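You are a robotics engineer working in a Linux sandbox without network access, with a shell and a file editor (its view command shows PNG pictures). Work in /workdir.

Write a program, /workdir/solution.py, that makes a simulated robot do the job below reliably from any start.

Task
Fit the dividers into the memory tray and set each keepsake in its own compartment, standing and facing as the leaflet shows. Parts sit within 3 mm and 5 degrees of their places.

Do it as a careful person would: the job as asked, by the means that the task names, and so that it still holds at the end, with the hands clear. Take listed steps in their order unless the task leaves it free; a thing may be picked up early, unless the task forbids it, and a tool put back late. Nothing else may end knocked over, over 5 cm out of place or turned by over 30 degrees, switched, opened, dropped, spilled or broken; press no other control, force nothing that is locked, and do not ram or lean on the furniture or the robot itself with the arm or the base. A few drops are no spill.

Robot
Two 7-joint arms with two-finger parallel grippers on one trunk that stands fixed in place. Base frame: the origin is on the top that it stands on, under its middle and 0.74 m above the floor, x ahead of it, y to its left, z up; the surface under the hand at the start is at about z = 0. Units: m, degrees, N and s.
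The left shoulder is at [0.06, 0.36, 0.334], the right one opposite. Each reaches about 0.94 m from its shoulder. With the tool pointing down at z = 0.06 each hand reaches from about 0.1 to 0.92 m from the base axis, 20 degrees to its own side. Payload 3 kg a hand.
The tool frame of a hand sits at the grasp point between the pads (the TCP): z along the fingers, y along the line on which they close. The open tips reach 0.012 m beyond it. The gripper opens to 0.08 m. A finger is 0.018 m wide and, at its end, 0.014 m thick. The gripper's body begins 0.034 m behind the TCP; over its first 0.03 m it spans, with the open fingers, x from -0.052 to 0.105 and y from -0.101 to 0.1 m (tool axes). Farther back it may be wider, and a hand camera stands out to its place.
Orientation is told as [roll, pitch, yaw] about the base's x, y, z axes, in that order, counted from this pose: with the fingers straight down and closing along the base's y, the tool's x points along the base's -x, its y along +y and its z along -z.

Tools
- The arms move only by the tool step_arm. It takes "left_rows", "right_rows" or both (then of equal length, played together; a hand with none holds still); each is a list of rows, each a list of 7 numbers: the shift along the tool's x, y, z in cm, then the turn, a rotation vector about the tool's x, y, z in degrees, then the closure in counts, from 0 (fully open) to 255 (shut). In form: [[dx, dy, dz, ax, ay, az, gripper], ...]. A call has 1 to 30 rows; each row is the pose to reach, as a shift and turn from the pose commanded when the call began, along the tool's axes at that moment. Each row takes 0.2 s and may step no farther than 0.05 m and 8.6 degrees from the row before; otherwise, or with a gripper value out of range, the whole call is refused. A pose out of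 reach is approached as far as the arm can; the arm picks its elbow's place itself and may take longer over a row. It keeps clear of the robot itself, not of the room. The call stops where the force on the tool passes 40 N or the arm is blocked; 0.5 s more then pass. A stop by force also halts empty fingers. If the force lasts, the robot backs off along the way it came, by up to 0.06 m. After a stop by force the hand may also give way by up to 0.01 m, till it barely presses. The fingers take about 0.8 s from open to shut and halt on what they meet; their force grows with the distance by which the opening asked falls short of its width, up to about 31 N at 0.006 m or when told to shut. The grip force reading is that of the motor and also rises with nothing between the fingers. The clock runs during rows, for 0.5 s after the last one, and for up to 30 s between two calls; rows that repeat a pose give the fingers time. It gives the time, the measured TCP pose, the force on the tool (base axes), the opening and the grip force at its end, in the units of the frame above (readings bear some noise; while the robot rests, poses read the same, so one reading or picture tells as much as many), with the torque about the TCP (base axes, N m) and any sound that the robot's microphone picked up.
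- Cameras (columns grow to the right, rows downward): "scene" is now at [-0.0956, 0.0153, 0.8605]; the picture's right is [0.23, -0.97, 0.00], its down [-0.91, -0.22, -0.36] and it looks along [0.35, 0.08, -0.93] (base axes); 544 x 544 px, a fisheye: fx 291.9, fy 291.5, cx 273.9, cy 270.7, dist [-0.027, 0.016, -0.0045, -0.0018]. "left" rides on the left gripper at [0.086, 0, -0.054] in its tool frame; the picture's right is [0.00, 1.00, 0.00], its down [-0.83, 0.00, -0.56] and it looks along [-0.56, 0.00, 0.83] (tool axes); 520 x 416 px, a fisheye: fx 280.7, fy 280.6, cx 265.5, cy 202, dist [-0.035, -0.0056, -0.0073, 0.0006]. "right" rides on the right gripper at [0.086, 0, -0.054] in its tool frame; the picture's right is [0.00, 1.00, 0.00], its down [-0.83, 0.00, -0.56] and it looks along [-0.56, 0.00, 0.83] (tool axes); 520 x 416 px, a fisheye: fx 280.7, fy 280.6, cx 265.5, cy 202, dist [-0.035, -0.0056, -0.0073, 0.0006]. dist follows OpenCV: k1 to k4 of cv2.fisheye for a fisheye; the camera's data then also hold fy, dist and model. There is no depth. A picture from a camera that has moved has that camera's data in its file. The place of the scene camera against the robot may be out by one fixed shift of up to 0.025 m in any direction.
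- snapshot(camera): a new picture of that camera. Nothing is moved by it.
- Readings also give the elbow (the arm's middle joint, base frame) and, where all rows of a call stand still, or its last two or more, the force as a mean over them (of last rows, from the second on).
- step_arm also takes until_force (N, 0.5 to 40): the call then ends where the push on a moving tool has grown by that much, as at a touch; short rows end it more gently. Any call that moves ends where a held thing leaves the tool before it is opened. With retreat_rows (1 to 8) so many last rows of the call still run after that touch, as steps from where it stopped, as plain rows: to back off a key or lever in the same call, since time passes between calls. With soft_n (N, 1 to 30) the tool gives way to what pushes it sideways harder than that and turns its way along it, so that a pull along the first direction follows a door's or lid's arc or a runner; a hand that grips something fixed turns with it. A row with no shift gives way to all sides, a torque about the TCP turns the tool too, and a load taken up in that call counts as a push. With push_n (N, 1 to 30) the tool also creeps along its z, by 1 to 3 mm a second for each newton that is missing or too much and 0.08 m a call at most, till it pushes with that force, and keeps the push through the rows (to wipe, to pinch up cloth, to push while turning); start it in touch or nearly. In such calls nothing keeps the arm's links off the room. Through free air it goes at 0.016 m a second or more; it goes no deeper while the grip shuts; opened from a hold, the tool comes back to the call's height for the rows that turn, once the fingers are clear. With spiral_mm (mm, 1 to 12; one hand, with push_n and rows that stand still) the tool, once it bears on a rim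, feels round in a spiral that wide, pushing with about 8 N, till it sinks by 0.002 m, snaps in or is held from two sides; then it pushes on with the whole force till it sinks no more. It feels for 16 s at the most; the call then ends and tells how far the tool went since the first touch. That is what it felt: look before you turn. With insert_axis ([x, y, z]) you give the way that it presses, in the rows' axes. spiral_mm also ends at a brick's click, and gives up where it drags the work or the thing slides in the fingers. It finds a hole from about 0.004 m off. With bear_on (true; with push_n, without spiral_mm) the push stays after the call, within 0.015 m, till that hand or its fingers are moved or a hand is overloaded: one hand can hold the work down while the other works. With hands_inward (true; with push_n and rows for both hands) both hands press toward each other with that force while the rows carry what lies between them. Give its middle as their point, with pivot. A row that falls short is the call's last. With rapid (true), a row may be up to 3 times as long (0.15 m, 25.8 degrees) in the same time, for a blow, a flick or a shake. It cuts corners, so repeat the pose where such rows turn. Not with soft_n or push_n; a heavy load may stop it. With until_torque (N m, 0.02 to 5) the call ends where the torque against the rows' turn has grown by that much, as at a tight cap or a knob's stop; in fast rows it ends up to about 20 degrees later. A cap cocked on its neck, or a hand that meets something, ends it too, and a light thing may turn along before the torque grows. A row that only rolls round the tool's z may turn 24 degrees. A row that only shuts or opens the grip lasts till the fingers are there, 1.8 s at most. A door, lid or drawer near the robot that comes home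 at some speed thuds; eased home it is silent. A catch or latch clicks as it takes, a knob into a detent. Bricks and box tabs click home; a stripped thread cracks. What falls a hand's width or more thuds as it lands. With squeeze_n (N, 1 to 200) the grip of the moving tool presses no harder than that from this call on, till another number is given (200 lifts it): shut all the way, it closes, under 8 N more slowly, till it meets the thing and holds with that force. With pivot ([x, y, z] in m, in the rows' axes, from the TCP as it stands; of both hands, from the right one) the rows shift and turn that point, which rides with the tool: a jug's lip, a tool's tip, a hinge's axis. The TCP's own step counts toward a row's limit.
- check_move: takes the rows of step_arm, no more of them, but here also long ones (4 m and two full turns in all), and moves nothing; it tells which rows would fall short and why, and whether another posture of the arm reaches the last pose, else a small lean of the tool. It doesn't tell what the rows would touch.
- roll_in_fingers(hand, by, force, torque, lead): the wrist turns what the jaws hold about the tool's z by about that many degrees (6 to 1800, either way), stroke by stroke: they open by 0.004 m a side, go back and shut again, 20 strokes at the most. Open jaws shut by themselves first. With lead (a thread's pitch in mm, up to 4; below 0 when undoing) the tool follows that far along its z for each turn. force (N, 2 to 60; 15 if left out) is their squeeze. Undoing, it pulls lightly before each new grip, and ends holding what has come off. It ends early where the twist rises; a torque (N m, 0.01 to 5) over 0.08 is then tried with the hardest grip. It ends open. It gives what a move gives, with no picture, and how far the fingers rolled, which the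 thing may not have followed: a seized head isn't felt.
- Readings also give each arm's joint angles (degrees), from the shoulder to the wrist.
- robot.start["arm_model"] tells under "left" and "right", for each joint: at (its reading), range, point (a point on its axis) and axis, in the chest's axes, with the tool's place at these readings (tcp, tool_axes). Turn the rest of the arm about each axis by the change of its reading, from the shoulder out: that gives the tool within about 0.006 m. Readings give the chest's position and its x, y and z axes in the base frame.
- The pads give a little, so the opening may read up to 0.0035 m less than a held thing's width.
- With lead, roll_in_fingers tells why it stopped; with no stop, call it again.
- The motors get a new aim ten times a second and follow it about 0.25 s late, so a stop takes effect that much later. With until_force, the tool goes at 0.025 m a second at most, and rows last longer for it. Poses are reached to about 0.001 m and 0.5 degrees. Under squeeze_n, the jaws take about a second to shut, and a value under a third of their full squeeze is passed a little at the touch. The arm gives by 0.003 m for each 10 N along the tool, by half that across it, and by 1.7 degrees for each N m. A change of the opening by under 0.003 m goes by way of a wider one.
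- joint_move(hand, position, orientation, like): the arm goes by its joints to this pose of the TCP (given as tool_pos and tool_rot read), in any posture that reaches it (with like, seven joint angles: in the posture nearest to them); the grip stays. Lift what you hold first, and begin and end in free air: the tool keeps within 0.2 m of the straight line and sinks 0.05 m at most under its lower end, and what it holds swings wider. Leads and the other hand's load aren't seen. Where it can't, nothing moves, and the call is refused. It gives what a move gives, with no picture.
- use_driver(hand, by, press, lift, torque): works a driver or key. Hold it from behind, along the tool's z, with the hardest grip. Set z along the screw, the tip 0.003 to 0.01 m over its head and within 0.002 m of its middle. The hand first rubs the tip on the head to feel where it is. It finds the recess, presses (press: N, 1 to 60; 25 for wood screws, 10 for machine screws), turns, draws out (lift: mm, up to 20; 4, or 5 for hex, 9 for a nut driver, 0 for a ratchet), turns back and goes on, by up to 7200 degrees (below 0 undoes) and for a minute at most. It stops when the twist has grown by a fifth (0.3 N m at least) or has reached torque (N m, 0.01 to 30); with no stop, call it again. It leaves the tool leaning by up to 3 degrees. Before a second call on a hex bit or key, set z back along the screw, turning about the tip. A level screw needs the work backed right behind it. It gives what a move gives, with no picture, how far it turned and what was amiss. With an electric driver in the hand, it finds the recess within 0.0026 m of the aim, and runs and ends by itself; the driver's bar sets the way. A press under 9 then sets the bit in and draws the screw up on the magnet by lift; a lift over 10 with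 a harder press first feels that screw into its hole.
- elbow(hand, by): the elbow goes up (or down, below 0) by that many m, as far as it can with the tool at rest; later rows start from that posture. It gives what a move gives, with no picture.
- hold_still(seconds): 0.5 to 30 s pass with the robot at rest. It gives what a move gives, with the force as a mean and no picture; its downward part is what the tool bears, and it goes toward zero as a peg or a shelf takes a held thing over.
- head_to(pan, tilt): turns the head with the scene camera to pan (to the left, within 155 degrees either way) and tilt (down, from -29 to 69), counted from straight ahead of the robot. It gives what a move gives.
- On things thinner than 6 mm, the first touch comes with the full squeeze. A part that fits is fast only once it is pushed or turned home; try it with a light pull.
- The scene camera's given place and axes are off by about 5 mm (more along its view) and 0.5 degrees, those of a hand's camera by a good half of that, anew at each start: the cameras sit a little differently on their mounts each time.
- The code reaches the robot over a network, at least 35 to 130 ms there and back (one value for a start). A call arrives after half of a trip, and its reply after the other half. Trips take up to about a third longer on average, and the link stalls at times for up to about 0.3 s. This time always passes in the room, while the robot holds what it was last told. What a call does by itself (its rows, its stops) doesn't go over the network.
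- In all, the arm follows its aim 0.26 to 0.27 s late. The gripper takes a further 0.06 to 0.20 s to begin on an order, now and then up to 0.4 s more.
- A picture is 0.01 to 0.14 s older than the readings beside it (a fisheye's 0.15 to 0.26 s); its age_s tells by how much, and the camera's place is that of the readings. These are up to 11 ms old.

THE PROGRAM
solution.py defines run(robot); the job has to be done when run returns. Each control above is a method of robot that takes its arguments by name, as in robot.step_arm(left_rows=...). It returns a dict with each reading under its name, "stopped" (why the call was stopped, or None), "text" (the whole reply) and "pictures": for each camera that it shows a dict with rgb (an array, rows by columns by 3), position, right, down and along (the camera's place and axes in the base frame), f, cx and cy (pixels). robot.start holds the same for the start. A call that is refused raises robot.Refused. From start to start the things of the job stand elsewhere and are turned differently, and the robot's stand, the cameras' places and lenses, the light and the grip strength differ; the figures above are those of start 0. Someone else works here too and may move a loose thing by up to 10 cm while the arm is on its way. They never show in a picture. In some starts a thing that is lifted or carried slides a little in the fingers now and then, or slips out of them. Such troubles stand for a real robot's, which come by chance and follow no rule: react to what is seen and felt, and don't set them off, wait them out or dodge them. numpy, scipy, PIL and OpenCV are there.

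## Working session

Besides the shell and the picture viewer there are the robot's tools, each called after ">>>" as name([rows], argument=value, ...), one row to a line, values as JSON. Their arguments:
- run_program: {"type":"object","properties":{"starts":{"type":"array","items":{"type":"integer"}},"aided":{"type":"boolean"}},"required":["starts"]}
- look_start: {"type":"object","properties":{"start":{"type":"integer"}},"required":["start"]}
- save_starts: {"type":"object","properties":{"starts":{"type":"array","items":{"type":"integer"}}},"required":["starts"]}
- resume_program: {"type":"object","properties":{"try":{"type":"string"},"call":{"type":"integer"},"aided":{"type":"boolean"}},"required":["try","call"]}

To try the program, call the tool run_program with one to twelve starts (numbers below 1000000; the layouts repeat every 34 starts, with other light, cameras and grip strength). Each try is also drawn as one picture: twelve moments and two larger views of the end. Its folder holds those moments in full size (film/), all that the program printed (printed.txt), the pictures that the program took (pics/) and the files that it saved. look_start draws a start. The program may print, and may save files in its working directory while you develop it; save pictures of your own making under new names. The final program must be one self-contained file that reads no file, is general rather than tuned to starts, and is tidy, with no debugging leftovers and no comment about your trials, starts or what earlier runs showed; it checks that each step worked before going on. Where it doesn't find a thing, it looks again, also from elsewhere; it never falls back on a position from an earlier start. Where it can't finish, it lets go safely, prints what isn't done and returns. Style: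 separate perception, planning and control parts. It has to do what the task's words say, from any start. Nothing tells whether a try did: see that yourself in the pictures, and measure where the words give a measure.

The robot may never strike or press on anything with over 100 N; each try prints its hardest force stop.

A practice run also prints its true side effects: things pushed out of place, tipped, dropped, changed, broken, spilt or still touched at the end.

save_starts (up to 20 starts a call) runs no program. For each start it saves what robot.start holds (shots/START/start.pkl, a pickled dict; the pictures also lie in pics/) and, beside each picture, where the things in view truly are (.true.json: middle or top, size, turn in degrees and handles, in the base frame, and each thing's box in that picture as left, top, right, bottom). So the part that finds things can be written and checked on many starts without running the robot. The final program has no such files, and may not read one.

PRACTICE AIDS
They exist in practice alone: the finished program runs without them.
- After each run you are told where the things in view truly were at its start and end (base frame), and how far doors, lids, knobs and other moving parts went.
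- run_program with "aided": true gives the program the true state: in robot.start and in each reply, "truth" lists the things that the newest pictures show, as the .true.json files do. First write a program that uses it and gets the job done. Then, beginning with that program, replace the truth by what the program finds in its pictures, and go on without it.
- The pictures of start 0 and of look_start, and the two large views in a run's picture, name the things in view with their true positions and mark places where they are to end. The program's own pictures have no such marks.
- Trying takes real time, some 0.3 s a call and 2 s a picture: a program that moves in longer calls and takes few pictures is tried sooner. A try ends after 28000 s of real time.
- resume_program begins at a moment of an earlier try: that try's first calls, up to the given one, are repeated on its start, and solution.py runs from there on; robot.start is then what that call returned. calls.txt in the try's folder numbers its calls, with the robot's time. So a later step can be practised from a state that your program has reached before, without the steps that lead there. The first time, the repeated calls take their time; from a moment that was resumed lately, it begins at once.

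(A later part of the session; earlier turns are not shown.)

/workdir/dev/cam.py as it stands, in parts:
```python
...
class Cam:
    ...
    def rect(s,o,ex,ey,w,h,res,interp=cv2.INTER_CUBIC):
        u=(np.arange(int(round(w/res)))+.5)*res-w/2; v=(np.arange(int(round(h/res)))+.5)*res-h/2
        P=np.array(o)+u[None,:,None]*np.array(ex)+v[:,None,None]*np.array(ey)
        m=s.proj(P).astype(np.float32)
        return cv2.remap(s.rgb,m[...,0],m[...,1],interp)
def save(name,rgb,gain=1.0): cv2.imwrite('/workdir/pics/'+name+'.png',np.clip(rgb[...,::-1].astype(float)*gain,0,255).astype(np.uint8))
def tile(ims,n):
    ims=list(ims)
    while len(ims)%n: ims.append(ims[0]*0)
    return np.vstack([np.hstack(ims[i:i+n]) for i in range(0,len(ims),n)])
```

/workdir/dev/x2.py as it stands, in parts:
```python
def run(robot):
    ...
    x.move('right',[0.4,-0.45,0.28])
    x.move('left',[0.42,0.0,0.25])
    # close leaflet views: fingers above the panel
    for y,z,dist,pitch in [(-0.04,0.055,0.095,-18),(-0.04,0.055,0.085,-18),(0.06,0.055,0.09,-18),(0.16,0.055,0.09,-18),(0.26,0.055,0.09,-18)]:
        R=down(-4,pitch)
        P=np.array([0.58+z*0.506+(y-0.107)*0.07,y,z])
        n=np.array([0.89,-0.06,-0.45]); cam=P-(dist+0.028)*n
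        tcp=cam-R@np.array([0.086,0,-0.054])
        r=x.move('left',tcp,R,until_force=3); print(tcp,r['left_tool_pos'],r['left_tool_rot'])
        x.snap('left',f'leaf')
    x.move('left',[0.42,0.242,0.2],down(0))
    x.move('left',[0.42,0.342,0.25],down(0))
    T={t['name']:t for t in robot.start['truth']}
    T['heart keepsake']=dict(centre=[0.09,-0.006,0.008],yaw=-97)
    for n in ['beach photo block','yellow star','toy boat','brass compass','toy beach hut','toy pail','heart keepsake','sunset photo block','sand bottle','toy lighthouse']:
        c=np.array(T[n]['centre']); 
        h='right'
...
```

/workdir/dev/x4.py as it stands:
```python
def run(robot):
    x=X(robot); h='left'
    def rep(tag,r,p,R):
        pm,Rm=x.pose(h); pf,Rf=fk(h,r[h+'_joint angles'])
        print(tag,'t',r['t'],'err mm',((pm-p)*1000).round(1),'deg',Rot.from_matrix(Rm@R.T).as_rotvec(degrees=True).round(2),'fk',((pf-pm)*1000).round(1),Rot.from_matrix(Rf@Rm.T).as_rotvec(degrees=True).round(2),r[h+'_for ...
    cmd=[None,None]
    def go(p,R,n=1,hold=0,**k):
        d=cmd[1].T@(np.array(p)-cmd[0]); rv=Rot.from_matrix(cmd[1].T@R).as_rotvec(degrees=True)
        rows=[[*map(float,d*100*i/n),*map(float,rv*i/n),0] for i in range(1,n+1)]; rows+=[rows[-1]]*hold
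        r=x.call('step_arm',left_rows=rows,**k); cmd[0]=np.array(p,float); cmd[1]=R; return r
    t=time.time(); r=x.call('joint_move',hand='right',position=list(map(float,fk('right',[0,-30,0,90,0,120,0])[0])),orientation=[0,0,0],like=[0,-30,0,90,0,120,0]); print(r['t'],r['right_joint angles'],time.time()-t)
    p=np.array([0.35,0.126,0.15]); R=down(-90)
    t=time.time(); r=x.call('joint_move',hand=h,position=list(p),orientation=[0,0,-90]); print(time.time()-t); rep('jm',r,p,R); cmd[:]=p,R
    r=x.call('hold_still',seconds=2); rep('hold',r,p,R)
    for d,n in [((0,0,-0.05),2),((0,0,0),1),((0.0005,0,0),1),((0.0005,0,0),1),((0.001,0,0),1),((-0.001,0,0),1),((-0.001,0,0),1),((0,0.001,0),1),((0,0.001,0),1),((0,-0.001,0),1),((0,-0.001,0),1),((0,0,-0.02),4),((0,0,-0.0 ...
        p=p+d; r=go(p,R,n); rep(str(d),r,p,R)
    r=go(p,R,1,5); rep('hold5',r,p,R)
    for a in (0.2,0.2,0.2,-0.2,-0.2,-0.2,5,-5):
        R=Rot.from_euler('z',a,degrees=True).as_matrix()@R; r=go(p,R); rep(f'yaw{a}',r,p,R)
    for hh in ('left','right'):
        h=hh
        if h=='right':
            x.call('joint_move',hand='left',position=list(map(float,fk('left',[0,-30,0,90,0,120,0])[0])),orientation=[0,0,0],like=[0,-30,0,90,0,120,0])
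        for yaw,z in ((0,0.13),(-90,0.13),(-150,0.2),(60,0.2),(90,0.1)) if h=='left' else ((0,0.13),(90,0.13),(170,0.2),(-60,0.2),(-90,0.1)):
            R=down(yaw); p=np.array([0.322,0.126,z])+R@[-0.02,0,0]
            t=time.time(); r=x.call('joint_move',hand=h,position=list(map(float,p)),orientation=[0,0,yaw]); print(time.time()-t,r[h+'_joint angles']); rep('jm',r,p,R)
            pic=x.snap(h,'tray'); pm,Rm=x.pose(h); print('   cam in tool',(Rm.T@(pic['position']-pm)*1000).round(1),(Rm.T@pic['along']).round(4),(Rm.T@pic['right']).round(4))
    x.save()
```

```bash
cd /workdir; cat runs/006_start0/printed.txt
```

```text
2.5 [-1.2, -30.1, 0.6, 90.0, 0.4, 119.9, -0.3] 1.073808193206787
1.0241334438323975
jm t 4.7 err mm [-0.1 -0.5  0.3] deg [ 0.1 -0.3 -0.3] fk [ 0.1  0.7 -0.3] [0.04 0.1  0.14] [-0.3, 0.2, -0.6] [0.01, 0.0, -0.03]
hold t 7.3 err mm [ 0.1 -0.5  0.5] deg [ 0.1 -0.2 -0.1] fk [0.6 0.2 0.1] [-0.06 -0.05  0.04] [-0.4, 1.0, -0.3] [-0.02, -0.01, 0.02]
(0, 0, -0.05) t 8.3 err mm [0.6 0.3 0. ] deg [ 0.1 -0.2 -0.1] fk [-0.6 -0.4  0.1] [-0.05  0.03 -0.16] [0.3, -0.9, -0.1] [0.01, 0.01, 0.01]
(0, 0, 0) t 9.1 err mm [0.4 0.4 0.1] deg [ 0.1 -0.2 -0.1] fk [-0.5  0.3 -0.3] [ 0.   -0.01 -0.05] [-0.4, -1.1, -0.5] [-0.01, 0.0, 0.0]
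(0.0005, 0, 0) t 9.8 err mm [0.  0.4 0.1] deg [ 0.1 -0.2 -0.1] fk [-0.6  0.3 -0.3] [ 0.   -0.01 -0.05] [0.3, -0.2, 0.0] [0.02, 0.02, -0.01]
(0.0005, 0, 0) t 10.6 err mm [-0.5  0.4  0.1] deg [ 0.1 -0.2 -0.1] fk [-0.6  0.3 -0.3] [ 0.   -0.01 -0.05] [0.7, -0.9, 0.0] [0.0, -0.01, 0.0]
(0.001, 0, 0) t 11.4 err mm [-0.3  0.9 -1.3] deg [ 0.1 -0.2 -0.2] fk [ 0.1 -0.7  0.3] [-0.02 -0.04 -0.08] [0.6, 0.3, 0.3] [0.0, 0.01, 0.0]
(-0.001, 0, 0) t 12.2 err mm [-0.6  0.4  0. ] deg [ 0.1 -0.2 -0.1] fk [ 0.3 -0.3  0.3] [-0.08 -0.07 -0.06] [0.4, 0.0, -0.1] [0.0, 0.03, 0.02]
(-0.001, 0, 0) t 13.0 err mm [-0.3  0.3 -0.2] deg [ 0.1 -0.2 -0.1] fk [-0.2 -0.1 -0. ] [ 0.   -0.01 -0.05] [0.4, -0.8, 0.0] [0.01, -0.02, 0.01]
(0, 0.001, 0) t 13.8 err mm [-0.6  0.3 -0.2] deg [ 0.1 -0.2 -0.1] fk [-0.8  0.2 -0.4] [ 0.07  0.08 -0.15] [-1.2, 0.8, -0.7] [0.01, -0.01, -0.02]
(0, 0.001, 0) t 14.5 err mm [-0.7  0.2 -0.1] deg [ 0.1 -0.2 -0.1] fk [-0.1  0.3 -0.2] [ 0.    0.01 -0.04] [0.3, -0.7, -0.7] [0.01, 0.02, 0.03]
(0, -0.001, 0) t 15.3 err mm [-0.5  0.1  0. ] deg [ 0.1 -0.2 -0.1] fk [-0.1 -0.2 -0.1] [ 0.   -0.   -0.15] [-0.4, -0.3, -0.3] [0.0, -0.02, -0.03]
(0, -0.001, 0) t 16.1 err mm [-0.3  0.1  0. ] deg [ 0.1 -0.2 -0.1] fk [-0.2  0.1 -0.2] [ 0.   -0.01 -0.15] [-0.2, 0.9, -0.4] [0.0, -0.02, 0.0]
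(0, 0, -0.02) t 17.5 err mm [-1.1 -0.3  0.2] deg [ 0.1 -0.2 -0.2] fk [0.4 0.3 0.1] [-0.03 -0.04  0.1 ] [-0.2, 1.1, -1.0] [0.0, -0.01, 0.0]
(0, 0, -0.02) t 19.7 err mm [ 0.   0.1 -0.2] deg [ 0.1 -0.2 -0.1] fk [-0.6  0.1 -0.1] [ 0.02  0.05 -0.16] [0.1, 0.3, 0.1] [0.03, 0.03, -0.02]
(0, 0, 0.04) t 21.9 err mm [-0.5 -0.2  0.2] deg [ 0.1 -0.2 -0.1] fk [ 0.1 -0.   0.1] [-0.07 -0.06  0.05] [-1.1, -0.3, 0.6] [0.02, 0.01, -0.03]
(0.03, 0, 0) t 22.8 err mm [-0.8  0.4 -0.1] deg [ 0.   0.1 -0.1] fk [-0.1  0.5 -0.1] [ 0.08  0.03 -0.02] [0.5, -0.2, 0.1] [0.0, 0.03, -0.02]
(0, 0.03, 0) t 23.5 err mm [-1.   0.8 -0.3] deg [-0.1  0.  -0.1] fk [-0.1 -0.2  0.1] [ 0.01 -0.05 -0.05] [-0.2, -0.2, -0.6] [-0.02, -0.03, 0.01]
(-0.03, -0.03, 0) t 26.1 err mm [ 0.2  0.2 -0.7] deg [ 0.1 -0.  -0.1] fk [ 0.1 -0.2 -0. ] [-0.06 -0.03  0.02] [0.0, -0.3, 0.8] [-0.02, 0.02, -0.01]
hold5 t 27.9 err mm [ 0.3  0.2 -0.6] deg [ 0.   0.  -0.1] fk [-0.  -0.2 -0.1] [ 0.02 -0.01  0.01] [0.2, -0.6, 0.2] [-0.01, 0.0, 0.0]
yaw0.2 t 28.7 err mm [ 0.3  0.2 -0.6] deg [ 0.   0.  -0.3] fk [-0.  -0.2 -0.1] [ 0.02 -0.01  0.01] [0.3, 0.6, 0.5] [0.02, 0.0, 0.0]
yaw0.2 t 29.5 err mm [0.3 0.2 0.4] deg [ 0.  0. -0.] fk [ 0.4 -0.4  0.4] [-0.05 -0.06  0.03] [-0.1, -0.4, 1.1] [-0.01, 0.0, 0.01]
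yaw0.2 t 30.3 err mm [ 0.3  0.1 -1. ] deg [ 0.1  0.  -0.2] fk [0.4 0.4 0.3] [-0.08 -0.01  0.11] [0.0, -0.7, 0.6] [0.01, 0.01, 0.01]
yaw-0.2 t 31.1 err mm [0.2 0.2 0.3] deg [ 0.  0. -0.] fk [ 0.3 -0.  -0.1] [ 0.04 -0.01  0.03] [-0.1, -0.1, -0.2] [0.01, 0.01, 0.02]
yaw-0.2 t 31.8 err mm [0.2 0.4 0.1] deg [0.  0.  0.2] fk [ 0.3 -0.2  0.1] [ 0.04 -0.01  0.03] [0.3, -0.2, -0.7] [0.02, -0.02, -0.02]
yaw-0.2 t 32.6 err mm [0.2 0.3 0.1] deg [ 0.   0.  -0.1] fk [ 0.3 -0.1  0.1] [ 0.04 -0.01 -0.07] [0.2, -0.4, -0.2] [0.0, -0.02, -0.02]
yaw5 t 33.4 err mm [-0.5  0.   0.1] deg [0.  0.  0.1] fk [ 0.3 -0.3  0.4] [-0.02 -0.08  0.03] [0.6, 0.6, -0.6] [0.0, -0.01, 0.01]
yaw-5 t 34.2 err mm [0.  0.1 0.1] deg [ 0.   0.  -0.1] fk [-0.7  0.1 -0.4] [ 0.1   0.07 -0.07] [0.2, -0.8, -0.1] [0.03, -0.01, -0.05]
2.1662304401397705 [-9.5, -9.0, 53.3, 161.9, 17.7, 24.6, 27.3]
jm t 37.2 err mm [ 0.1  0.  -0.1] deg [-0.   0.1  0.1] fk [-0.4 -0.   0.1] [-0.01 -0.01 -0.07] [0.0, -0.3, -0.4] [-0.02, 0.01, 0.01]
   cam in tool [ 86.3   0.6 -53.2] [-5.612e-01  1.000e-04  8.276e-01] [1.3e-03 1.0e+00 7.0e-04]
1.1941094398498535 [58.9, -6.2, -15.8, 162.8, -4.3, 23.2, -42.9]
jm t 40.0 err mm [-0.1  0.4 -0.4] deg [-0.1 -0.1  0. ] fk [-0.6  0.1 -0.3] [ 0.09  0.08 -0.04] [0.1, 0.1, -0.4] [-0.01, 0.01, -0.02]
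   cam in tool [ 86.3  -0.1 -53.4] [-5.620e-01 -2.000e-04  8.272e-01] [0.0015 1.     0.0012]
0.9662995338439941 [72.8, -25.8, -31.8, 163.7, -20.2, 40.3, -90.6]
jm t 42.0 err mm [-0.3  0.   0. ] deg [-0.24  0.21  0.1 ] fk [ 0.4 -0.1  0.5] [-0.1  -0.05  0.02] [-0.5, -0.5, 0.3] [0.07, -0.01, 0.02]
   cam in tool [ 86.4  -0.5 -53.4] [-5.623e-01  3.000e-04  8.269e-01] [ 4.000e-04  9.999e-01 -2.000e-04]
2.116657018661499 [-28.3, -59.5, 72.3, 158.4, 62.3, 68.0, 54.1]
jm t 46.2 err mm [0.5 0.2 0.4] deg [0.  0.  0.2] fk [-0.5  0.1 -0.2] [ 0.02  0.06 -0.04] [0.2, 0.2, -0.1] [0.04, -0.01, 0.01]
   cam in tool [ 86.2   0.3 -53.1] [-5.623e-01  5.000e-04  8.269e-01] [-4.000e-04  9.999e-01 -9.000e-04]
0.9517474174499512 [-37.3, -54.7, 94.4, 159.7, 80.0, 55.8, 77.6]
jm t 47.7 err mm [ 0.3  0.2 -0.5] deg [-0.   0.1  0.1] fk [-0.   0.4  0. ] [ 0.07  0.03 -0.02] [0.6, -0.3, 0.1] [0.01, 0.04, -0.02]
   cam in tool [ 86.    0.2 -53.2] [-5.628e-01  5.000e-04  8.267e-01] [-6.0e-04  1.0e+00 -1.1e-03]
1.669288158416748 [82.0, 21.5, -21.8, 124.7, 13.2, 36.0, 51.0]
jm t 54.3 err mm [-0.3  0.1 -0.4] deg [-0.  -0.1 -0.1] fk [-0.2 -0.5 -0.4] [-0.11  0.03 -0.07] [-0.3, 0.5, 0.0] [0.0, 0.0, -0.02]
   cam in tool [ 87.3   1.  -54.5] [-5.626e-01  2.000e-04  8.267e-01] [5.e-04 1.e+00 1.e-04]
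1.5213468074798584 [25.9, 26.2, 36.7, 122.2, -24.7, 39.2, -10.6]
jm t 56.8 err mm [ 0.2 -0.6  0.1] deg [-0.2  0.1 -0. ] fk [-0.1 -0.3 -0.7] [-0.03  0.02 -0.04] [-0.1, 0.0, 1.2] [0.05, 0.01, 0.0]
   cam in tool [ 85.1   0.9 -53.8] [-5.631e-01  4.000e-04  8.263e-01] [-9.0e-04  1.0e+00 -1.1e-03]
1.5405304431915283 [-6.5, 32.2, 73.4, 124.5, -39.9, 52.7, -79.1]
jm t 59.2 err mm [-0.   0.4 -0.2] deg [0. 0. 0.] fk [-0.1  0.5  0.4] [ 0.09 -0.01  0.01] [-0.1, -0.2, 0.8] [-0.01, 0.01, -0.02]
   cam in tool [ 85.2  -0.7 -54.3] [-0.5624 -0.      0.827 ] [1.0000e-04 1.0001e+00 0.0000e+00]
3.35894775390625 [-51.3, -27.1, 109.0, 126.2, 34.5, 49.6, 96.1]
jm t 64.2 err mm [ 0.  -0.2  0.2] deg [ 0.14 -0.04 -0.1 ] fk [ 0.7 -0.1  0.4] [ 0.09 -0.05 -0.05] [0.3, 0.2, -0.2] [0.01, 0.03, -0.01]
   cam in tool [ 87.5  -0.4 -54.5] [-5.615e-01  3.000e-04  8.275e-01] [6.e-04 1.e+00 0.e+00]
0.8433964252471924 [-53.5, -47.2, 114.6, 125.7, 60.6, 49.9, 111.4]
jm t 65.7 err mm [-0.1 -0.4  0.1] deg [-0.1 -0.1  0.1] fk [-0.4 -0.1 -0.3] [-0.02  0.08  0.05] [-0.1, 0.3, 0.1] [0.02, 0.01, -0.01]
   cam in tool [ 87.3  -0.9 -54.4] [-5.615e-01  2.000e-04  8.276e-01] [1.2e-03 1.0e+00 5.0e-04]
```

```bash
cd /workdir; python3 -c "
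import sys; sys.path.insert(0,'dev')
from cam import *
L=pickle.load(open('runs/003_start0/log.pkl','rb'))
a=Cam(L[10]['pic']).rect([0.418,0.14,0.034],[0,-1,0],[-1,0,0],0.13,0.05,0.000125)
b=Cam(L[11]['pic']).rect([0.31,0.245,0.034],[1,0,0],[0,-1,0],0.13,0.05,0.000125)
u=np.array([np.cos(np.radians(-61)),np.sin(np.radians(-61)),0]); n=np.array([-u[1],u[0],0])
c=Cam(L[13]['pic']).rect(np.array([0.416,0.465,0.018])-0.002*n,u,[0,0,-1],0.26,0.05,0.000125)
d=Cam(L[13]['pic']).rect(np.array([0.379,0.445,0.018])-0.002*n,u,[0,0,-1],0.26,0.05,0.000125)
save('m',np.vstack([np.hstack([a,b]),c,d]),2.0)
"
```

```text
(no output)
```

View /workdir/pics/m.png

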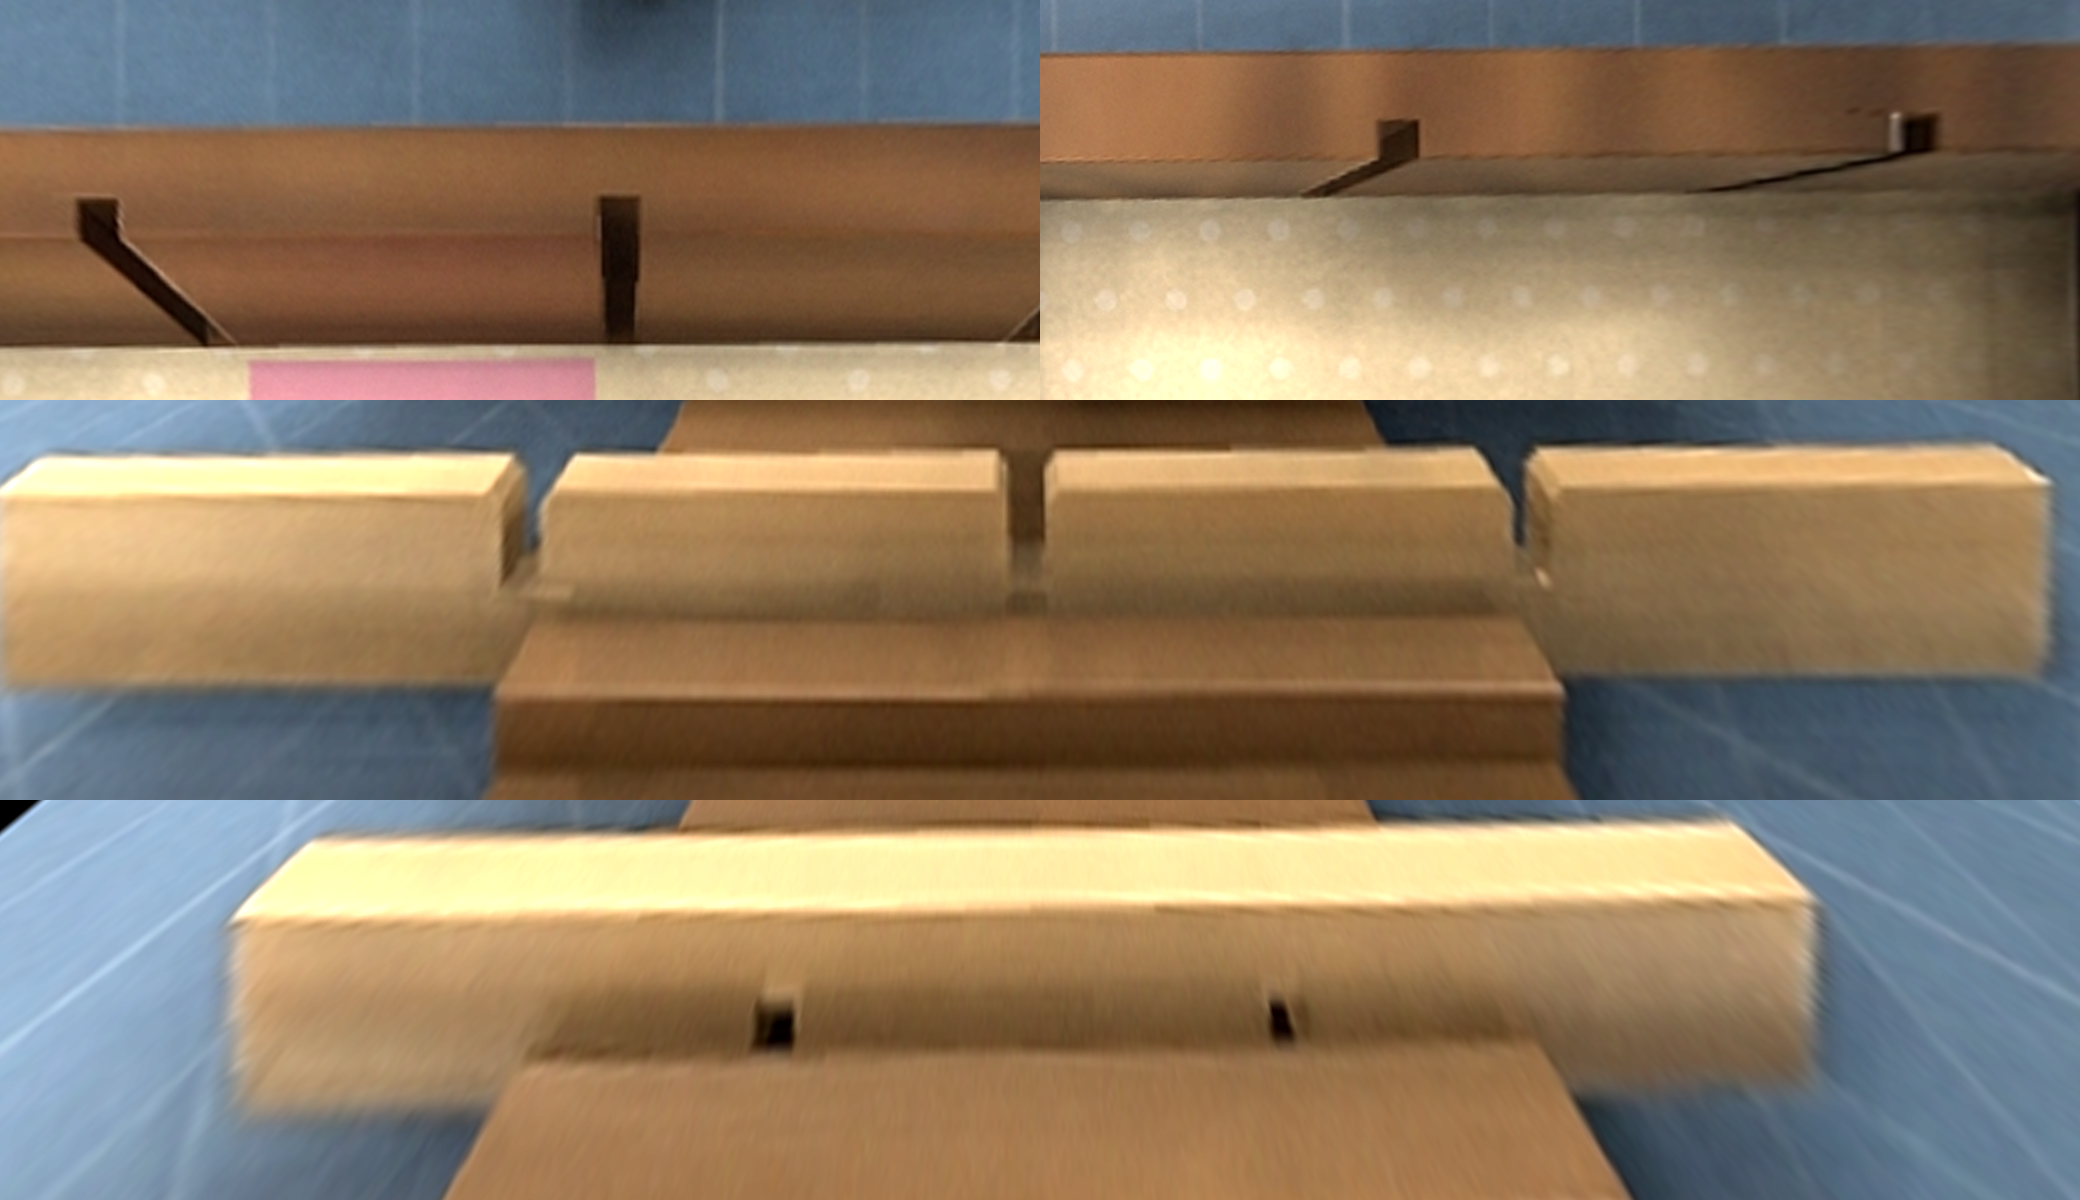

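```bash
cd /workdir && cat > src/a_base.py <<'E'
"""Fits the dividers into the memory tray and sets each keepsake in its compartment.

Parts of this file:
  geometry    poses and solids
  the kit     shapes of the things, and where the leaflet wants them
  perception  cameras, finding things, fitting their shapes to pictures
  planning    arm postures, clearance, paths, choice of hand and grip
  control     guarded motions of the robot
  the job     the steps in the leaflet's order, each checked before the next

Lengths are in metres (in millimetres where shapes are written down), angles in degrees,
poses are 4 x 4 matrices in the base frame.
"""
from dataclasses import dataclass, field
from itertools import product

import cv2
import numpy as np
from scipy import ndimage
from scipy.optimize import least_squares
from scipy.spatial import ConvexHull
from scipy.spatial.transform import Rotation

MM = 1e-3
HANDS = ("left", "right")


# ======================================================================================
# Geometry
# ======================================================================================

def turn(axis, degrees):
    """Rotation matrices about "x", "y" or "z", one for each angle."""
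    k = "xyz".index(axis)
    i, j = (k + 1) % 3, (k + 2) % 3
    angle = np.radians(degrees)
    matrix = np.zeros(np.shape(angle) + (3, 3))
    matrix[..., k, k] = 1
    matrix[..., i, i] = matrix[..., j, j] = np.cos(angle)
    matrix[..., j, i] = np.sin(angle)
    matrix[..., i, j] = -np.sin(angle)
    return matrix


def pose(position=(0, 0, 0), rotation=None):
    matrix = np.eye(4)
    matrix[:3, 3] = position
    if rotation is not None:
        matrix[:3, :3] = rotation
    return matrix


def flat_pose(x, y, yaw=0.0, z=0.0):
    return pose((x, y, z), turn("z", yaw))


def twist(vector):
    """The pose of a shift (m) and a rotation vector (rad)."""
    return pose(vector[:3], Rotation.from_rotvec(vector[3:]).as_matrix())


def inverse(frame):
    return pose(-frame[:3, :3].T @ frame[:3, 3], frame[:3, :3].T)


def apply(frame, points):
    return np.asarray(points) @ frame[:3, :3].T + frame[:3, 3]


def raised(frame, height):
    return pose((0, 0, height)) @ frame


def yaw_of(frame):
    return np.degrees(np.arctan2(frame[1, 0], frame[0, 0]))


def tilt_of(frame):
    return np.degrees(np.arccos(np.clip(frame[2, 2], -1, 1)))


def rotation_vector(matrix):
    return Rotation.from_matrix(matrix[:3, :3]).as_rotvec(degrees=True)


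def difference(a, b):
    """Distance and angle between two poses."""
    return np.linalg.norm(a[:3, 3] - b[:3, 3]), np.linalg.norm(rotation_vector(inverse(a) @ b))


def wrap(angle, period=360.0):
    return (angle + period / 2) % period - period / 2


def unit(vector):
    return vector / (np.linalg.norm(vector, axis=-1, keepdims=True) + 1e-12)


def box(x, y, z):
    """Corners of a box from its ranges along the three axes."""
    return np.array(list(product(x, y, z)), float)


def prism(outline, bottom, top):
    return np.array([(x, y, z) for x, y in outline for z in (bottom, top)], float)


def circle(radius, centre=(0, 0), sides=24):
    angles = np.linspace(0, 2 * np.pi, sides, endpoint=False)
    return np.column_stack([np.cos(angles), np.sin(angles)]) * radius + centre


def lathe(*rings, sides=24):
    """Corners of a round body from (radius, height) pairs."""
    return np.array([(x, y, z) for radius, z in rings for x, y in circle(radius, sides=sides)])


class Solid:
    """A union of convex pieces, each given as (paint, corners in mm)."""

    def __init__(self, *pieces, spacing=1.5):
        planes, paints, starts, points, tangents = [], [], [], [], []
        for paint, corners in pieces:
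            hull = ConvexHull(corners * MM)
            _, first, face_of = np.unique(hull.equations.round(6), axis=0,
                                          return_index=True, return_inverse=True)
            starts.append(len(planes))
            planes.extend(hull.equations[first])
            paints.extend([PAINT_NAMES.index(paint)] * len(first))
            for facet, k in product(range(len(hull.simplices)), range(3)):
                if face_of[facet] < face_of[hull.neighbors[facet, k]]:
                    a, b = hull.points[np.delete(hull.simplices[facet], k)]
                    count = int(round(np.linalg.norm(b - a) / (spacing * MM)))
                    points.extend(a + (b - a) * (i + 0.5) / count for i in range(count))
                    tangents.extend([unit(b - a)] * count)
        self.planes, self.paints, self.starts = np.array(planes), np.array(paints), np.array(starts)
        self.piece_of = np.searchsorted(self.starts, np.arange(len(planes)), side="right") - 1
        _, distinct = np.unique((np.array(points) / (0.4 * MM)).round(), axis=0, return_index=True)
        self.edge_points = np.array(points)[distinct]
        self.edge_tangents = np.array(tangents)[distinct]
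        corners = np.vstack([corners for _, corners in pieces]) * MM
        self.corners = corners[ConvexHull(corners).vertices]
        self.low, self.high = corners.min(0), corners.max(0)
        self.centre = (self.low + self.high) / 2
        self.radius = np.linalg.norm(corners - self.centre, axis=1).max()

    def cast(self, origin, rays):
        """Distance to the first face that each ray meets (inf for none), and that face."""
        depth, face = np.full(len(rays), np.inf), np.zeros(len(rays), int)
        offset = self.centre - origin
        near = np.flatnonzero(offset @ offset - (rays @ offset) ** 2 < self.radius ** 2)
        if len(near):
            slope = rays[near] @ self.planes[:, :3].T
            slope[np.abs(slope) < 1e-9] = 1e-9
            reach = -(self.planes[:, :3] @ origin + self.planes[:, 3]) / slope
            entries = np.where(slope < 0, reach, -np.inf)
            enter = np.maximum.reduceat(entries, self.starts, axis=1)
            leave = np.minimum.reduceat(np.where(slope > 0, reach, np.inf), self.starts, axis=1)
            enter[(enter > leave) | (enter < 0)] = np.inf
            piece = enter.argmin(axis=1)
            depth[near] = enter.min(axis=1)
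            face[near] = np.where(self.piece_of == piece[:, None], entries, -np.inf).argmax(axis=1)
        return depth, face

    def distance(self, points):
        """About how far the points are from the solid; below 0 inside."""
        heights = points @ self.planes[:, :3].T + self.planes[:, 3]
        return np.maximum.reduceat(heights, self.starts, axis=-1).min(axis=-1)


E
cat > dev/paint0.py <<'E'
PAINTS = {
    "mat": (62, 90, 120), "walnut": (95, 62, 42), "lining": (180, 162, 125), "pink": (180, 112, 128),
    "card": (75, 105, 150), "slot": (40, 25, 18), "hand": (0, 0, 0),
}
PAINT_NAMES = list(PAINTS)
E
cat > dev/percep0.py <<'E'
FINGERS_DOWN = np.diag([-1.0, 1.0, -1.0])
def tool_pose(st,h): return pose(st[h+'_tool_pos'],Rotation.from_euler('xyz',st[h+'_tool_rot'],degrees=True).as_matrix()@FINGERS_DOWN)
def finger(side):
    return Solid(("hand", box((-10,10),(-1*side,15.5*side),(-14,13))),("hand",np.vstack([box((-11,11),(4*side,16*side),(-8,)),box((-13,13),(8*side,34*side),(-26,-40))])),spacing=20)
FINGERS={s:finger(s) for s in (-1,1)}
class View:
    def __init__(self, picture, tool=None, opening=0.0, mount_error=np.eye(4)):
        self.rgb = picture["rgb"].astype(np.float32)
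        self.focal = np.array([picture["f"], picture["fy"]])
        self.middle = np.array([picture["cx"], picture["cy"]])
        self.dist = np.array(picture["dist"])
        axes = Rotation.from_matrix(np.column_stack([picture[k] for k in ("right", "down", "along")]))
        self.given = pose(picture["position"], axes.as_matrix())
        self.tool=tool; self.hand=[]
        if tool is not None:
            self.given[:3,3]=apply(tool,[0.086,0,-0.054])
            self.hand=[(FINGERS[s],tool@pose((0,s*opening/2,0))) for s in (-1,1)]
        self.frame=self.given@mount_error
    def _stretch(self, angle):
        return 1 + np.polyval([*self.dist[::-1], 0], angle ** 2)
    def project(self, points, frame=None):
        local = apply(inverse(self.frame if frame is None else frame), points)
        across = np.hypot(local[..., 0], local[..., 1]) + 1e-12
        angle = np.minimum(np.arctan2(across, local[..., 2]),1.45)
        return local[..., :2] * (angle * self._stretch(angle) / across)[..., None] * self.focal + self.middle
    def rays(self, pixels):
        flat = (np.asarray(pixels, float) - self.middle) / self.focal
        angle = radius = np.minimum(np.linalg.norm(flat, axis=-1),1.3)
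        for _ in range(6):
            angle = radius / self._stretch(angle)
        local = np.concatenate([unit(flat) * np.sin(angle)[..., None], np.cos(angle)[..., None]], axis=-1)
        return local @ self.frame[:3, :3].T
    def usable(self,pixels):
        h,w=self.rgb.shape[:2]
        ok=(pixels[...,0]>4)&(pixels[...,0]<w-5)&(pixels[...,1]>4)&(pixels[...,1]<h-5)&(np.linalg.norm((pixels-self.middle)/self.focal,axis=-1)<0.93)
        if self.tool is not None:
            r=self.rays(pixels)@self.tool[:3,:3]; ok&=np.degrees(np.arctan2(-r[...,0],r[...,2]))<70
        return ok
    def colours(self,pixels):
        m=np.asarray(pixels,np.float32); sh=m.shape[:-1]; m=m.reshape(m.shape[0],-1,2)
        return cv2.remap(self.rgb,m,None,cv2.INTER_CUBIC,borderMode=cv2.BORDER_REPLICATE).reshape(sh+(3,))
    def trace(self,pixels,scene):
        rays=self.rays(pixels); o=self.frame[:3,3]
        depth=np.full(len(rays),np.inf); paint=np.zeros(len(rays),int); normal=np.tile([0.,0,1],(len(rays),1)); owner=np.full(len(rays),-1)
        for i,(solid,frame) in enumerate(scene+self.hand):
            d,f=solid.cast(apply(inverse(frame),o),rays@frame[:3,:3]); n=d<depth
            depth[n]=d[n]; paint[n]=solid.paints[f[n]]; normal[n]=solid.planes[f[n],:3]@frame[:3,:3].T; owner[n]=i
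        return depth,paint,normal,owner
COL=np.array(list(PAINTS.values()),float)
def match_edges(view,solid,frame,others,reach):
    P=apply(frame,solid.edge_points); px=view.project(P)
    t=unit(view.project(P+1e-4*solid.edge_tangents@frame[:3,:3].T)-px); n=t[:,::-1]*[1,-1]
    k=np.flatnonzero(view.usable(px)); scene=[(solid,frame)]+others
    rng=np.linalg.norm(P[k]-view.frame[:3,3],axis=1)
    da,pa,na,oa=view.trace(px[k]-1.2*n[k],scene); db,pb,nb,ob=view.trace(px[k]+1.2*n[k],scene); dc=view.trace(px[k],scene)[0]
    H=PAINT_NAMES.index('hand')
    good=(pa!=pb)&(pa!=H)&(pb!=H)&(dc>rng-0.0005)
    k,pa,pb=k[good],pa[good],pb[good]
    s=np.arange(-reach-1,reach+1.01,0.5)
    prof=view.colours(px[k,None,None]+s[:,None,None]*n[k,None,None]+np.array([-1,0,1.])[:,None]*t[k,None,None]).mean(2)
    g=prof[:,2:]-prof[:,:-2]; s=s[1:-1]
    e=unit(COL[pb]-COL[pa]); resp=(g*e[:,None]).sum(-1)
    best=(resp*np.exp(-0.5*(s/reach)**2))[:,1:-1].argmax(1)+1; i=np.arange(len(k))
    d=unit(g[i,best]); a,b,c=[(g[i,best+j]*d).sum(-1) for j in (-1,0,1)]
    off=s[best]+0.5*np.clip(0.5*(a-c)/np.minimum(a-2*b+c,-1e-6),-1,1)
    ok=resp[i,best]>4
    k=k[ok]; return k,px[k]+off[ok,None]*n[k],n[k],pa[ok],pb[ok]
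E
cat > dev/t_tray.py <<'E'
import pickle,sys,time
for f in ('src/a_base.py','dev/paint0.py','dev/percep0.py'): exec(open(f).read())
L=pickle.load(open('runs/006_start0/log.pkl','rb'))
def traygeo(g):
    ix,iy,fl,top,card=g
    return Solid(('walnut',box((-135,135),(iy,104),(0,top))),('walnut',box((-135,135),(-104,-iy),(0,top))),('walnut',box((ix,135),(-104,104),(0,top))),('walnut',box((-135,-ix),(-104,104),(0,top))),
      ('lining',box((-ix,ix),(-iy,iy),(1,fl))),('pink',box((-31-card,-31+card),(62-card,62+card),(fl-.1,fl+.05))),('card',box((93-card,93+card),(-62-card,-62+card),(fl-.1,fl+.05))),spacing=4)
g=[122,91,8,34,27.5]
S=traygeo(g)
for h in HANDS:
    V=[View(l['pic'],tool_pose(l['state'],h),0.08) for l in L if l['cam']==h]
    x=np.zeros(9); T0=flat_pose(0.322,0.126,-90)
    for reach in (9,6,4,2.5,2):
        T=T0@flat_pose(x[0],x[1],np.degrees(x[2]))
        for v in V: v.frame=v.given@twist(x[3:])
        M=[match_edges(v,S,T,[],reach) for v in V]
        def res(x):
            T=T0@flat_pose(x[0],x[1],np.degrees(x[2]))
            return np.concatenate([((v.project(apply(T,S.edge_points[m[0]]),v.given@twist(x[3:]))-m[1])*m[2]).sum(1) for v,m in zip(V,M)])
        r=least_squares(res,x,loss='soft_l1',f_scale=0.3,x_scale=[1e-3,1e-3,5e-3]+[1e-3]*3+[5e-3]*3); x=r.x
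    print(h,(x*1000).round(2),len(r.fun),np.median(abs(r.fun)))
    # free geometry: triangulate each distinct edge line
    T=T0@flat_pose(x[0],x[1],np.degrees(x[2]))
    key=[tuple(np.where(abs(t)>.5,999,p*1000).round(1)) for p,t in zip(S.edge_points,S.edge_tangents)]
    keys=sorted({key[i] for m in M for i in m[0] if key[i][2]!=999})
    for kk in keys:
        def res2(d):
            out=[]
            for v,m in zip(V,M):
                sel=np.array([key[i]==kk for i in m[0]])
                out.append(((v.project(apply(T,S.edge_points[m[0][sel]]+np.array([d[0],d[0],d[1]])*1e-3))-m[1][sel])*m[2][sel]).sum(1))
            return np.concatenate(out)
        r2=least_squares(res2,[0,0],loss='soft_l1',f_scale=.2)
        if len(r2.fun)>20: print('  ',[float(a) for a in kk],len(r2.fun),r2.x.round(2),np.median(abs(r2.fun)).round(2))
E
time python3 dev/t_tray.py
```

```text
left [  0.57   0.72 -55.95   1.74  -0.29   5.39   0.84 -29.48  51.36] 2143 0.6687784941130539
   [-135.0, 999.0, 34.0] 183 [-0.61 -1.88] 1.79
   [-122.0, 999.0, 8.0] 169 [-0.35  0.57] 1.9
   [-58.5, 999.0, 7.9] 66 [-3.57 -0.44] 0.81
   [-3.5, 999.0, 7.9] 70 [-4.22 -0.06] 1.06
   [65.5, 999.0, 7.9] 66 [3.71 1.34] 0.83
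   [120.5, 999.0, 7.9] 42 [1.65 4.24] 1.06
   [122.0, 999.0, 8.0] 158 [-2.17  3.84] 2.25
   [135.0, 999.0, 34.0] 169 [-3.44  2.19] 2.59
   [999.0, -104.0, 34.0] 211 [ -8.4 -10.6] 2.91
   [999.0, -91.0, 8.0] 235 [-4.08 -5.53] 3.13
   [999.0, -89.5, 7.9] 50 [6.54 2.97] 0.79
   [999.0, -34.5, 7.9] 52 [4.51 1.89] 1.13
   [999.0, 34.5, 7.9] 70 [-1.48  0.96] 1.01
   [999.0, 89.5, 7.9] 63 [-1.75 -0.03] 0.82
   [999.0, 91.0, 8.0] 264 [ 4.35 -5.01] 3.16
   [999.0, 104.0, 34.0] 275 [ 7.31 -8.93] 2.79
right [   0.38    0.6   164.34  -13.93   -2.88   -1.74   -4.42   97.84 -136.55] 2262 0.7446706475379673
   [-135.0, 999.0, 34.0] 173 [1.35 0.19] 1.36
   [-122.0, 999.0, 8.0] 161 [0.87 2.56] 1.23
   [-58.5, 999.0, 7.9] 70 [ 2.17 -0.76] 0.6
   [-3.5, 999.0, 7.9] 70 [1.64 0.2 ] 0.51
   [65.5, 999.0, 7.9] 70 [-1.48  0.85] 0.55
   [120.5, 999.0, 7.9] 54 [-3.87  3.53] 0.46
   [122.0, 999.0, 8.0] 181 [0.72 0.22] 1.26
   [135.0, 999.0, 34.0] 192 [ 0.28 -1.3 ] 1.23
   [999.0, -104.0, 34.0] 229 [-2.81 -4.38] 1.95
   [999.0, -91.0, 8.0] 245 [2.42 5.12] 2.1
   [999.0, -89.5, 7.9] 58 [-2.8   1.15] 0.33
   [999.0, -34.5, 7.9] 63 [-4.01  0.85] 0.58
   [999.0, 34.5, 7.9] 70 [1.49 0.4 ] 0.62
   [999.0, 89.5, 7.9] 70 [0.61 0.83] 0.48
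   [999.0, 91.0, 8.0] 296 [0.24 0.7 ] 2.01
   [999.0, 104.0, 34.0] 260 [ 3.68 -5.36] 1.75
real	0m7.021s
user	0m7.065s
sys	0m0.359s
```

```bash
cd /workdir && sed -i 's/for v,m in zip(V,M)\])$/for v,m in zip(V,M)]+[x[3:]*np.array([100]*3+[2000]*3)])/' dev/t_tray.py && cat >> dev/t_tray.py <<'E'
    ims=[]
    for v,m in zip(V,M):
        im=cv2.resize(np.clip(v.rgb*1.3,0,255).astype(np.uint8),None,fx=2,fy=2,interpolation=cv2.INTER_CUBIC)
        for p in v.project(apply(T,S.edge_points[m[0]])): cv2.circle(im,tuple(((p*2+.5)*16).astype(int)),16,(0,255,0),-1,cv2.LINE_AA,4)
        ims.append(im)
    if h=='left': cv2.imwrite('pics/m.png',np.hstack([ims[0],ims[3]])[...,::-1])
E
python3 dev/t_tray.py
```

```text
left [ 0.5   0.73  5.51 -1.93 -0.44  5.36  0.31  4.37  0.15] 2148 0.6817939752749815
   [-135.0, 999.0, 34.0] 183 [-1.   -2.07] 0.24
   [-122.0, 999.0, 8.0] 169 [-0.55  0.6 ] 0.25
   [-58.5, 999.0, 7.9] 66 [-0.09 -0.42] 0.12
   [-3.5, 999.0, 7.9] 70 [-0.78 -0.13] 0.21
   [65.5, 999.0, 7.9] 66 [0.29 1.2 ] 0.24
   [120.5, 999.0, 7.9] 42 [-3.35  5.61] 0.12
   [122.0, 999.0, 8.0] 158 [0.27 0.7 ] 0.15
   [135.0, 999.0, 34.0] 169 [ 0.31 -1.56] 0.4
   [999.0, -104.0, 34.0] 211 [-1.24 -2.3 ] 0.2
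   [999.0, -91.0, 8.0] 235 [1.6  4.23] 0.54
   [999.0, -89.5, 7.9] 50 [0.63 2.12] 0.16
   [999.0, -34.5, 7.9] 52 [-0.73  1.6 ] 0.28
   [999.0, 34.5, 7.9] 70 [0.25 1.03] 0.21
   [999.0, 89.5, 7.9] 62 [-0.65  1.04] 0.15
   [999.0, 91.0, 8.0] 264 [-0.15  0.9 ] 0.25
   [999.0, 104.0, 34.0] 275 [ 1.18 -2.94] 0.24
right [ 0.47  0.54 -2.29 -1.99 -3.75 -2.48 -3.86  3.19  0.13] 2281 0.7710039498905066
   [-135.0, 999.0, 34.0] 172 [-0.9  -1.83] 0.23
   [-122.0, 999.0, 8.0] 161 [-0.56  0.84] 0.27
   [-58.5, 999.0, 7.9] 70 [-0.02 -0.45] 0.09
   [-3.5, 999.0, 7.9] 70 [-0.64  0.5 ] 0.2
   [65.5, 999.0, 7.9] 70 [0.7  1.17] 0.25
   [120.5, 999.0, 7.9] 53 [-1.83  3.73] 0.32
   [122.0, 999.0, 8.0] 181 [0.28 0.74] 0.14
   [135.0, 999.0, 34.0] 192 [ 0.4  -1.69] 0.26
   [999.0, -104.0, 34.0] 230 [-0.74 -1.49] 0.23
   [999.0, -91.0, 8.0] 246 [2.01 5.  ] 0.56
   [999.0, -89.5, 7.9] 61 [0.33 1.22] 0.21
   [999.0, -34.5, 7.9] 63 [-0.83  1.27] 0.16
   [999.0, 34.5, 7.9] 70 [0.39 0.66] 0.35
   [999.0, 89.5, 7.9] 70 [-0.56  0.96] 0.17
   [999.0, 91.0, 8.0] 293 [-0.2   1.23] 0.17
   [999.0, 104.0, 34.0] 273 [ 0.57 -2.05] 0.23
```

View /workdir/pics/m.png

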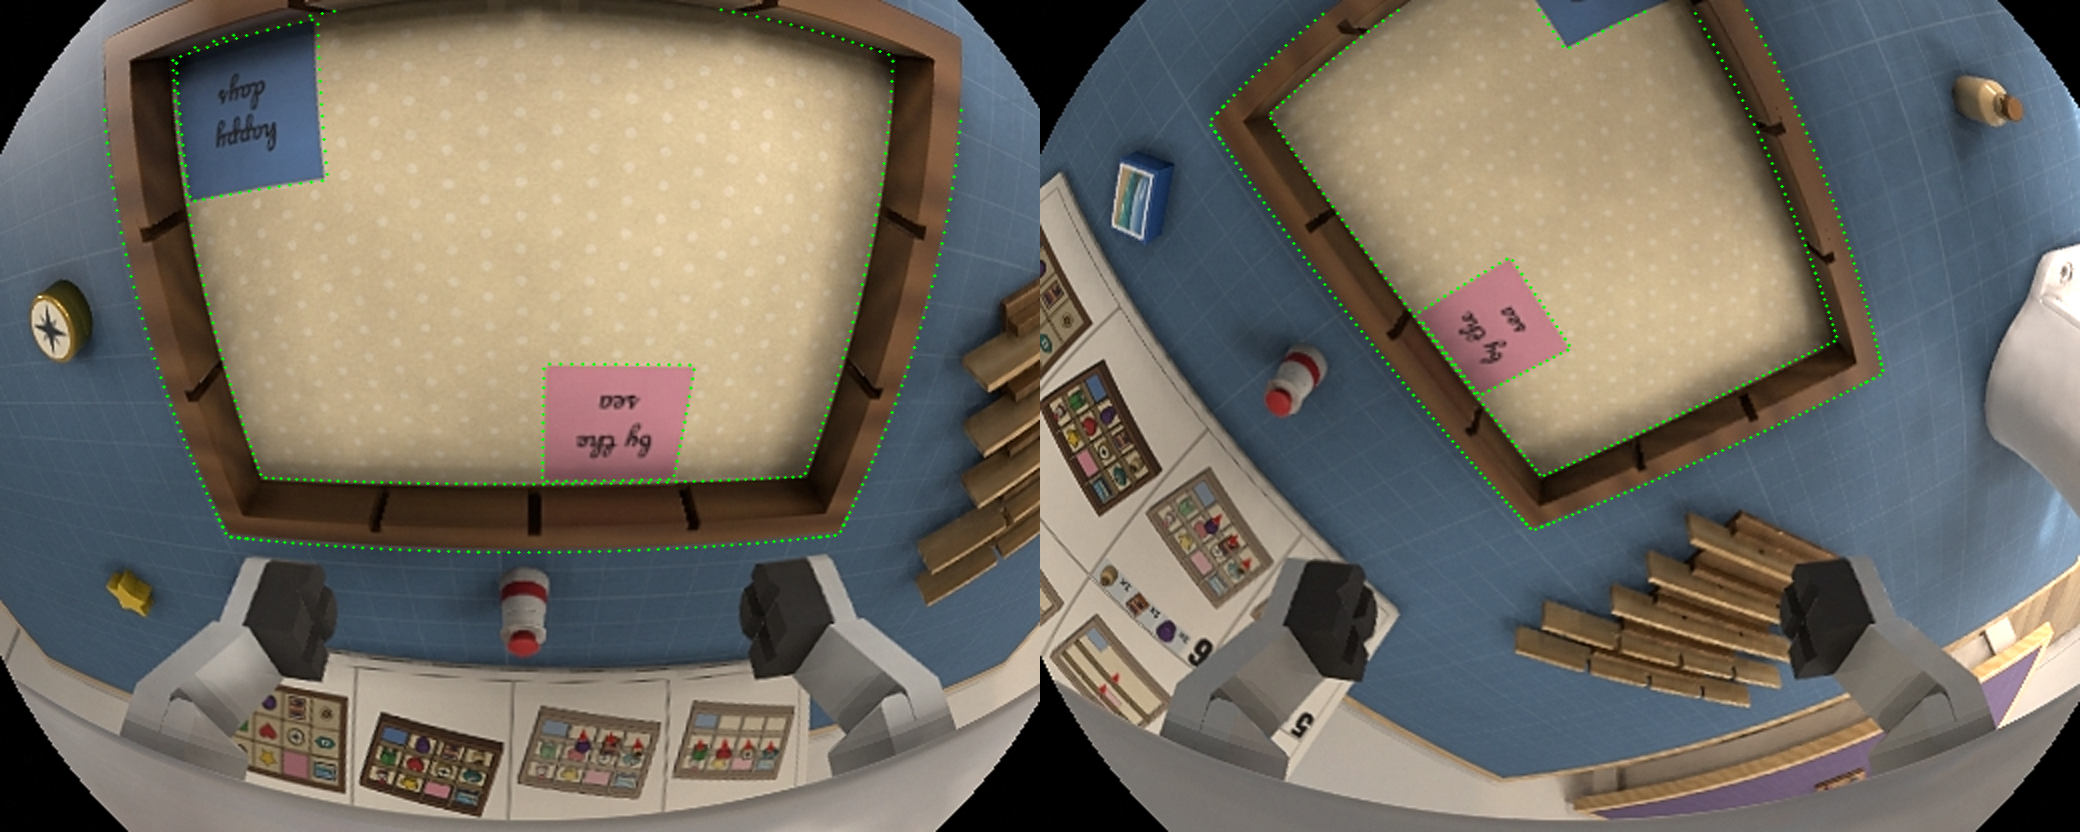

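```bash
cd /workdir && sed -i 's/^g=\[122,91,8,34,27.5\]/g=[122,91,10,34,27.5]/' dev/t_tray.py && python3 dev/t_tray.py
```

```text
left [ 0.44  0.41  6.3  -1.97  0.15  4.64  0.02  4.6   0.15] 2128 0.3388276209918717
   [-135.0, 999.0, 34.0] 183 [-0.71 -0.88] 0.24
   [-122.0, 999.0, 10.0] 168 [-0.35 -0.18] 0.28
   [-58.5, 999.0, 9.9] 66 [ 0.11 -1.19] 0.15
   [-3.5, 999.0, 9.9] 70 [-0.66 -0.85] 0.17
   [65.5, 999.0, 9.9] 66 [0.19 0.6 ] 0.28
   [120.5, 999.0, 9.9] 42 [-3.57  4.91] 0.16
   [122.0, 999.0, 10.0] 158 [ 0.12 -0.04] 0.11
   [135.0, 999.0, 34.0] 169 [ 0.23 -0.47] 0.38
   [999.0, -104.0, 34.0] 211 [-0.86 -1.25] 0.19
   [999.0, -91.0, 10.0] 227 [1.88 3.49] 0.42
   [999.0, -89.5, 9.9] 50 [1.03 1.29] 0.15
   [999.0, -34.5, 9.9] 52 [-0.39  0.96] 0.27
   [999.0, 34.5, 9.9] 70 [0.51 0.34] 0.23
   [999.0, 89.5, 9.9] 63 [-0.52  0.39] 0.14
   [999.0, 91.0, 10.0] 263 [-0.03  0.25] 0.24
   [999.0, 104.0, 34.0] 264 [ 1.31 -1.82] 0.23
right [ 0.34  0.23 -3.29 -1.32 -3.13 -2.92 -4.19  0.4   0.12] 2244 0.32815985785482393
   [-135.0, 999.0, 34.0] 172 [-0.37 -0.57] 0.16
   [-122.0, 999.0, 10.0] 161 [0.02 0.36] 0.18
   [-58.5, 999.0, 9.9] 70 [ 0.39 -0.65] 0.09
   [-3.5, 999.0, 9.9] 70 [-0.55  0.12] 0.18
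   [65.5, 999.0, 9.9] 70 [0.43 0.85] 0.17
   [120.5, 999.0, 9.9] 53 [-2.31  3.32] 0.34
   [122.0, 999.0, 10.0] 179 [0.04 0.06] 0.07
   [135.0, 999.0, 34.0] 193 [ 0.01 -0.42] 0.24
   [999.0, -104.0, 34.0] 229 [-0.21 -0.37] 0.22
   [999.0, -91.0, 10.0] 214 [2.16 4.13] 0.39
   [999.0, -89.5, 9.9] 59 [1.01 0.76] 0.26
   [999.0, -34.5, 9.9] 63 [-0.34  0.97] 0.13
   [999.0, 34.5, 9.9] 70 [0.53 0.37] 0.25
   [999.0, 89.5, 9.9] 70 [-0.64  0.49] 0.15
   [999.0, 91.0, 10.0] 292 [-0.33  0.84] 0.16
   [999.0, 104.0, 34.0] 273 [ 0.32 -0.55] 0.18
```

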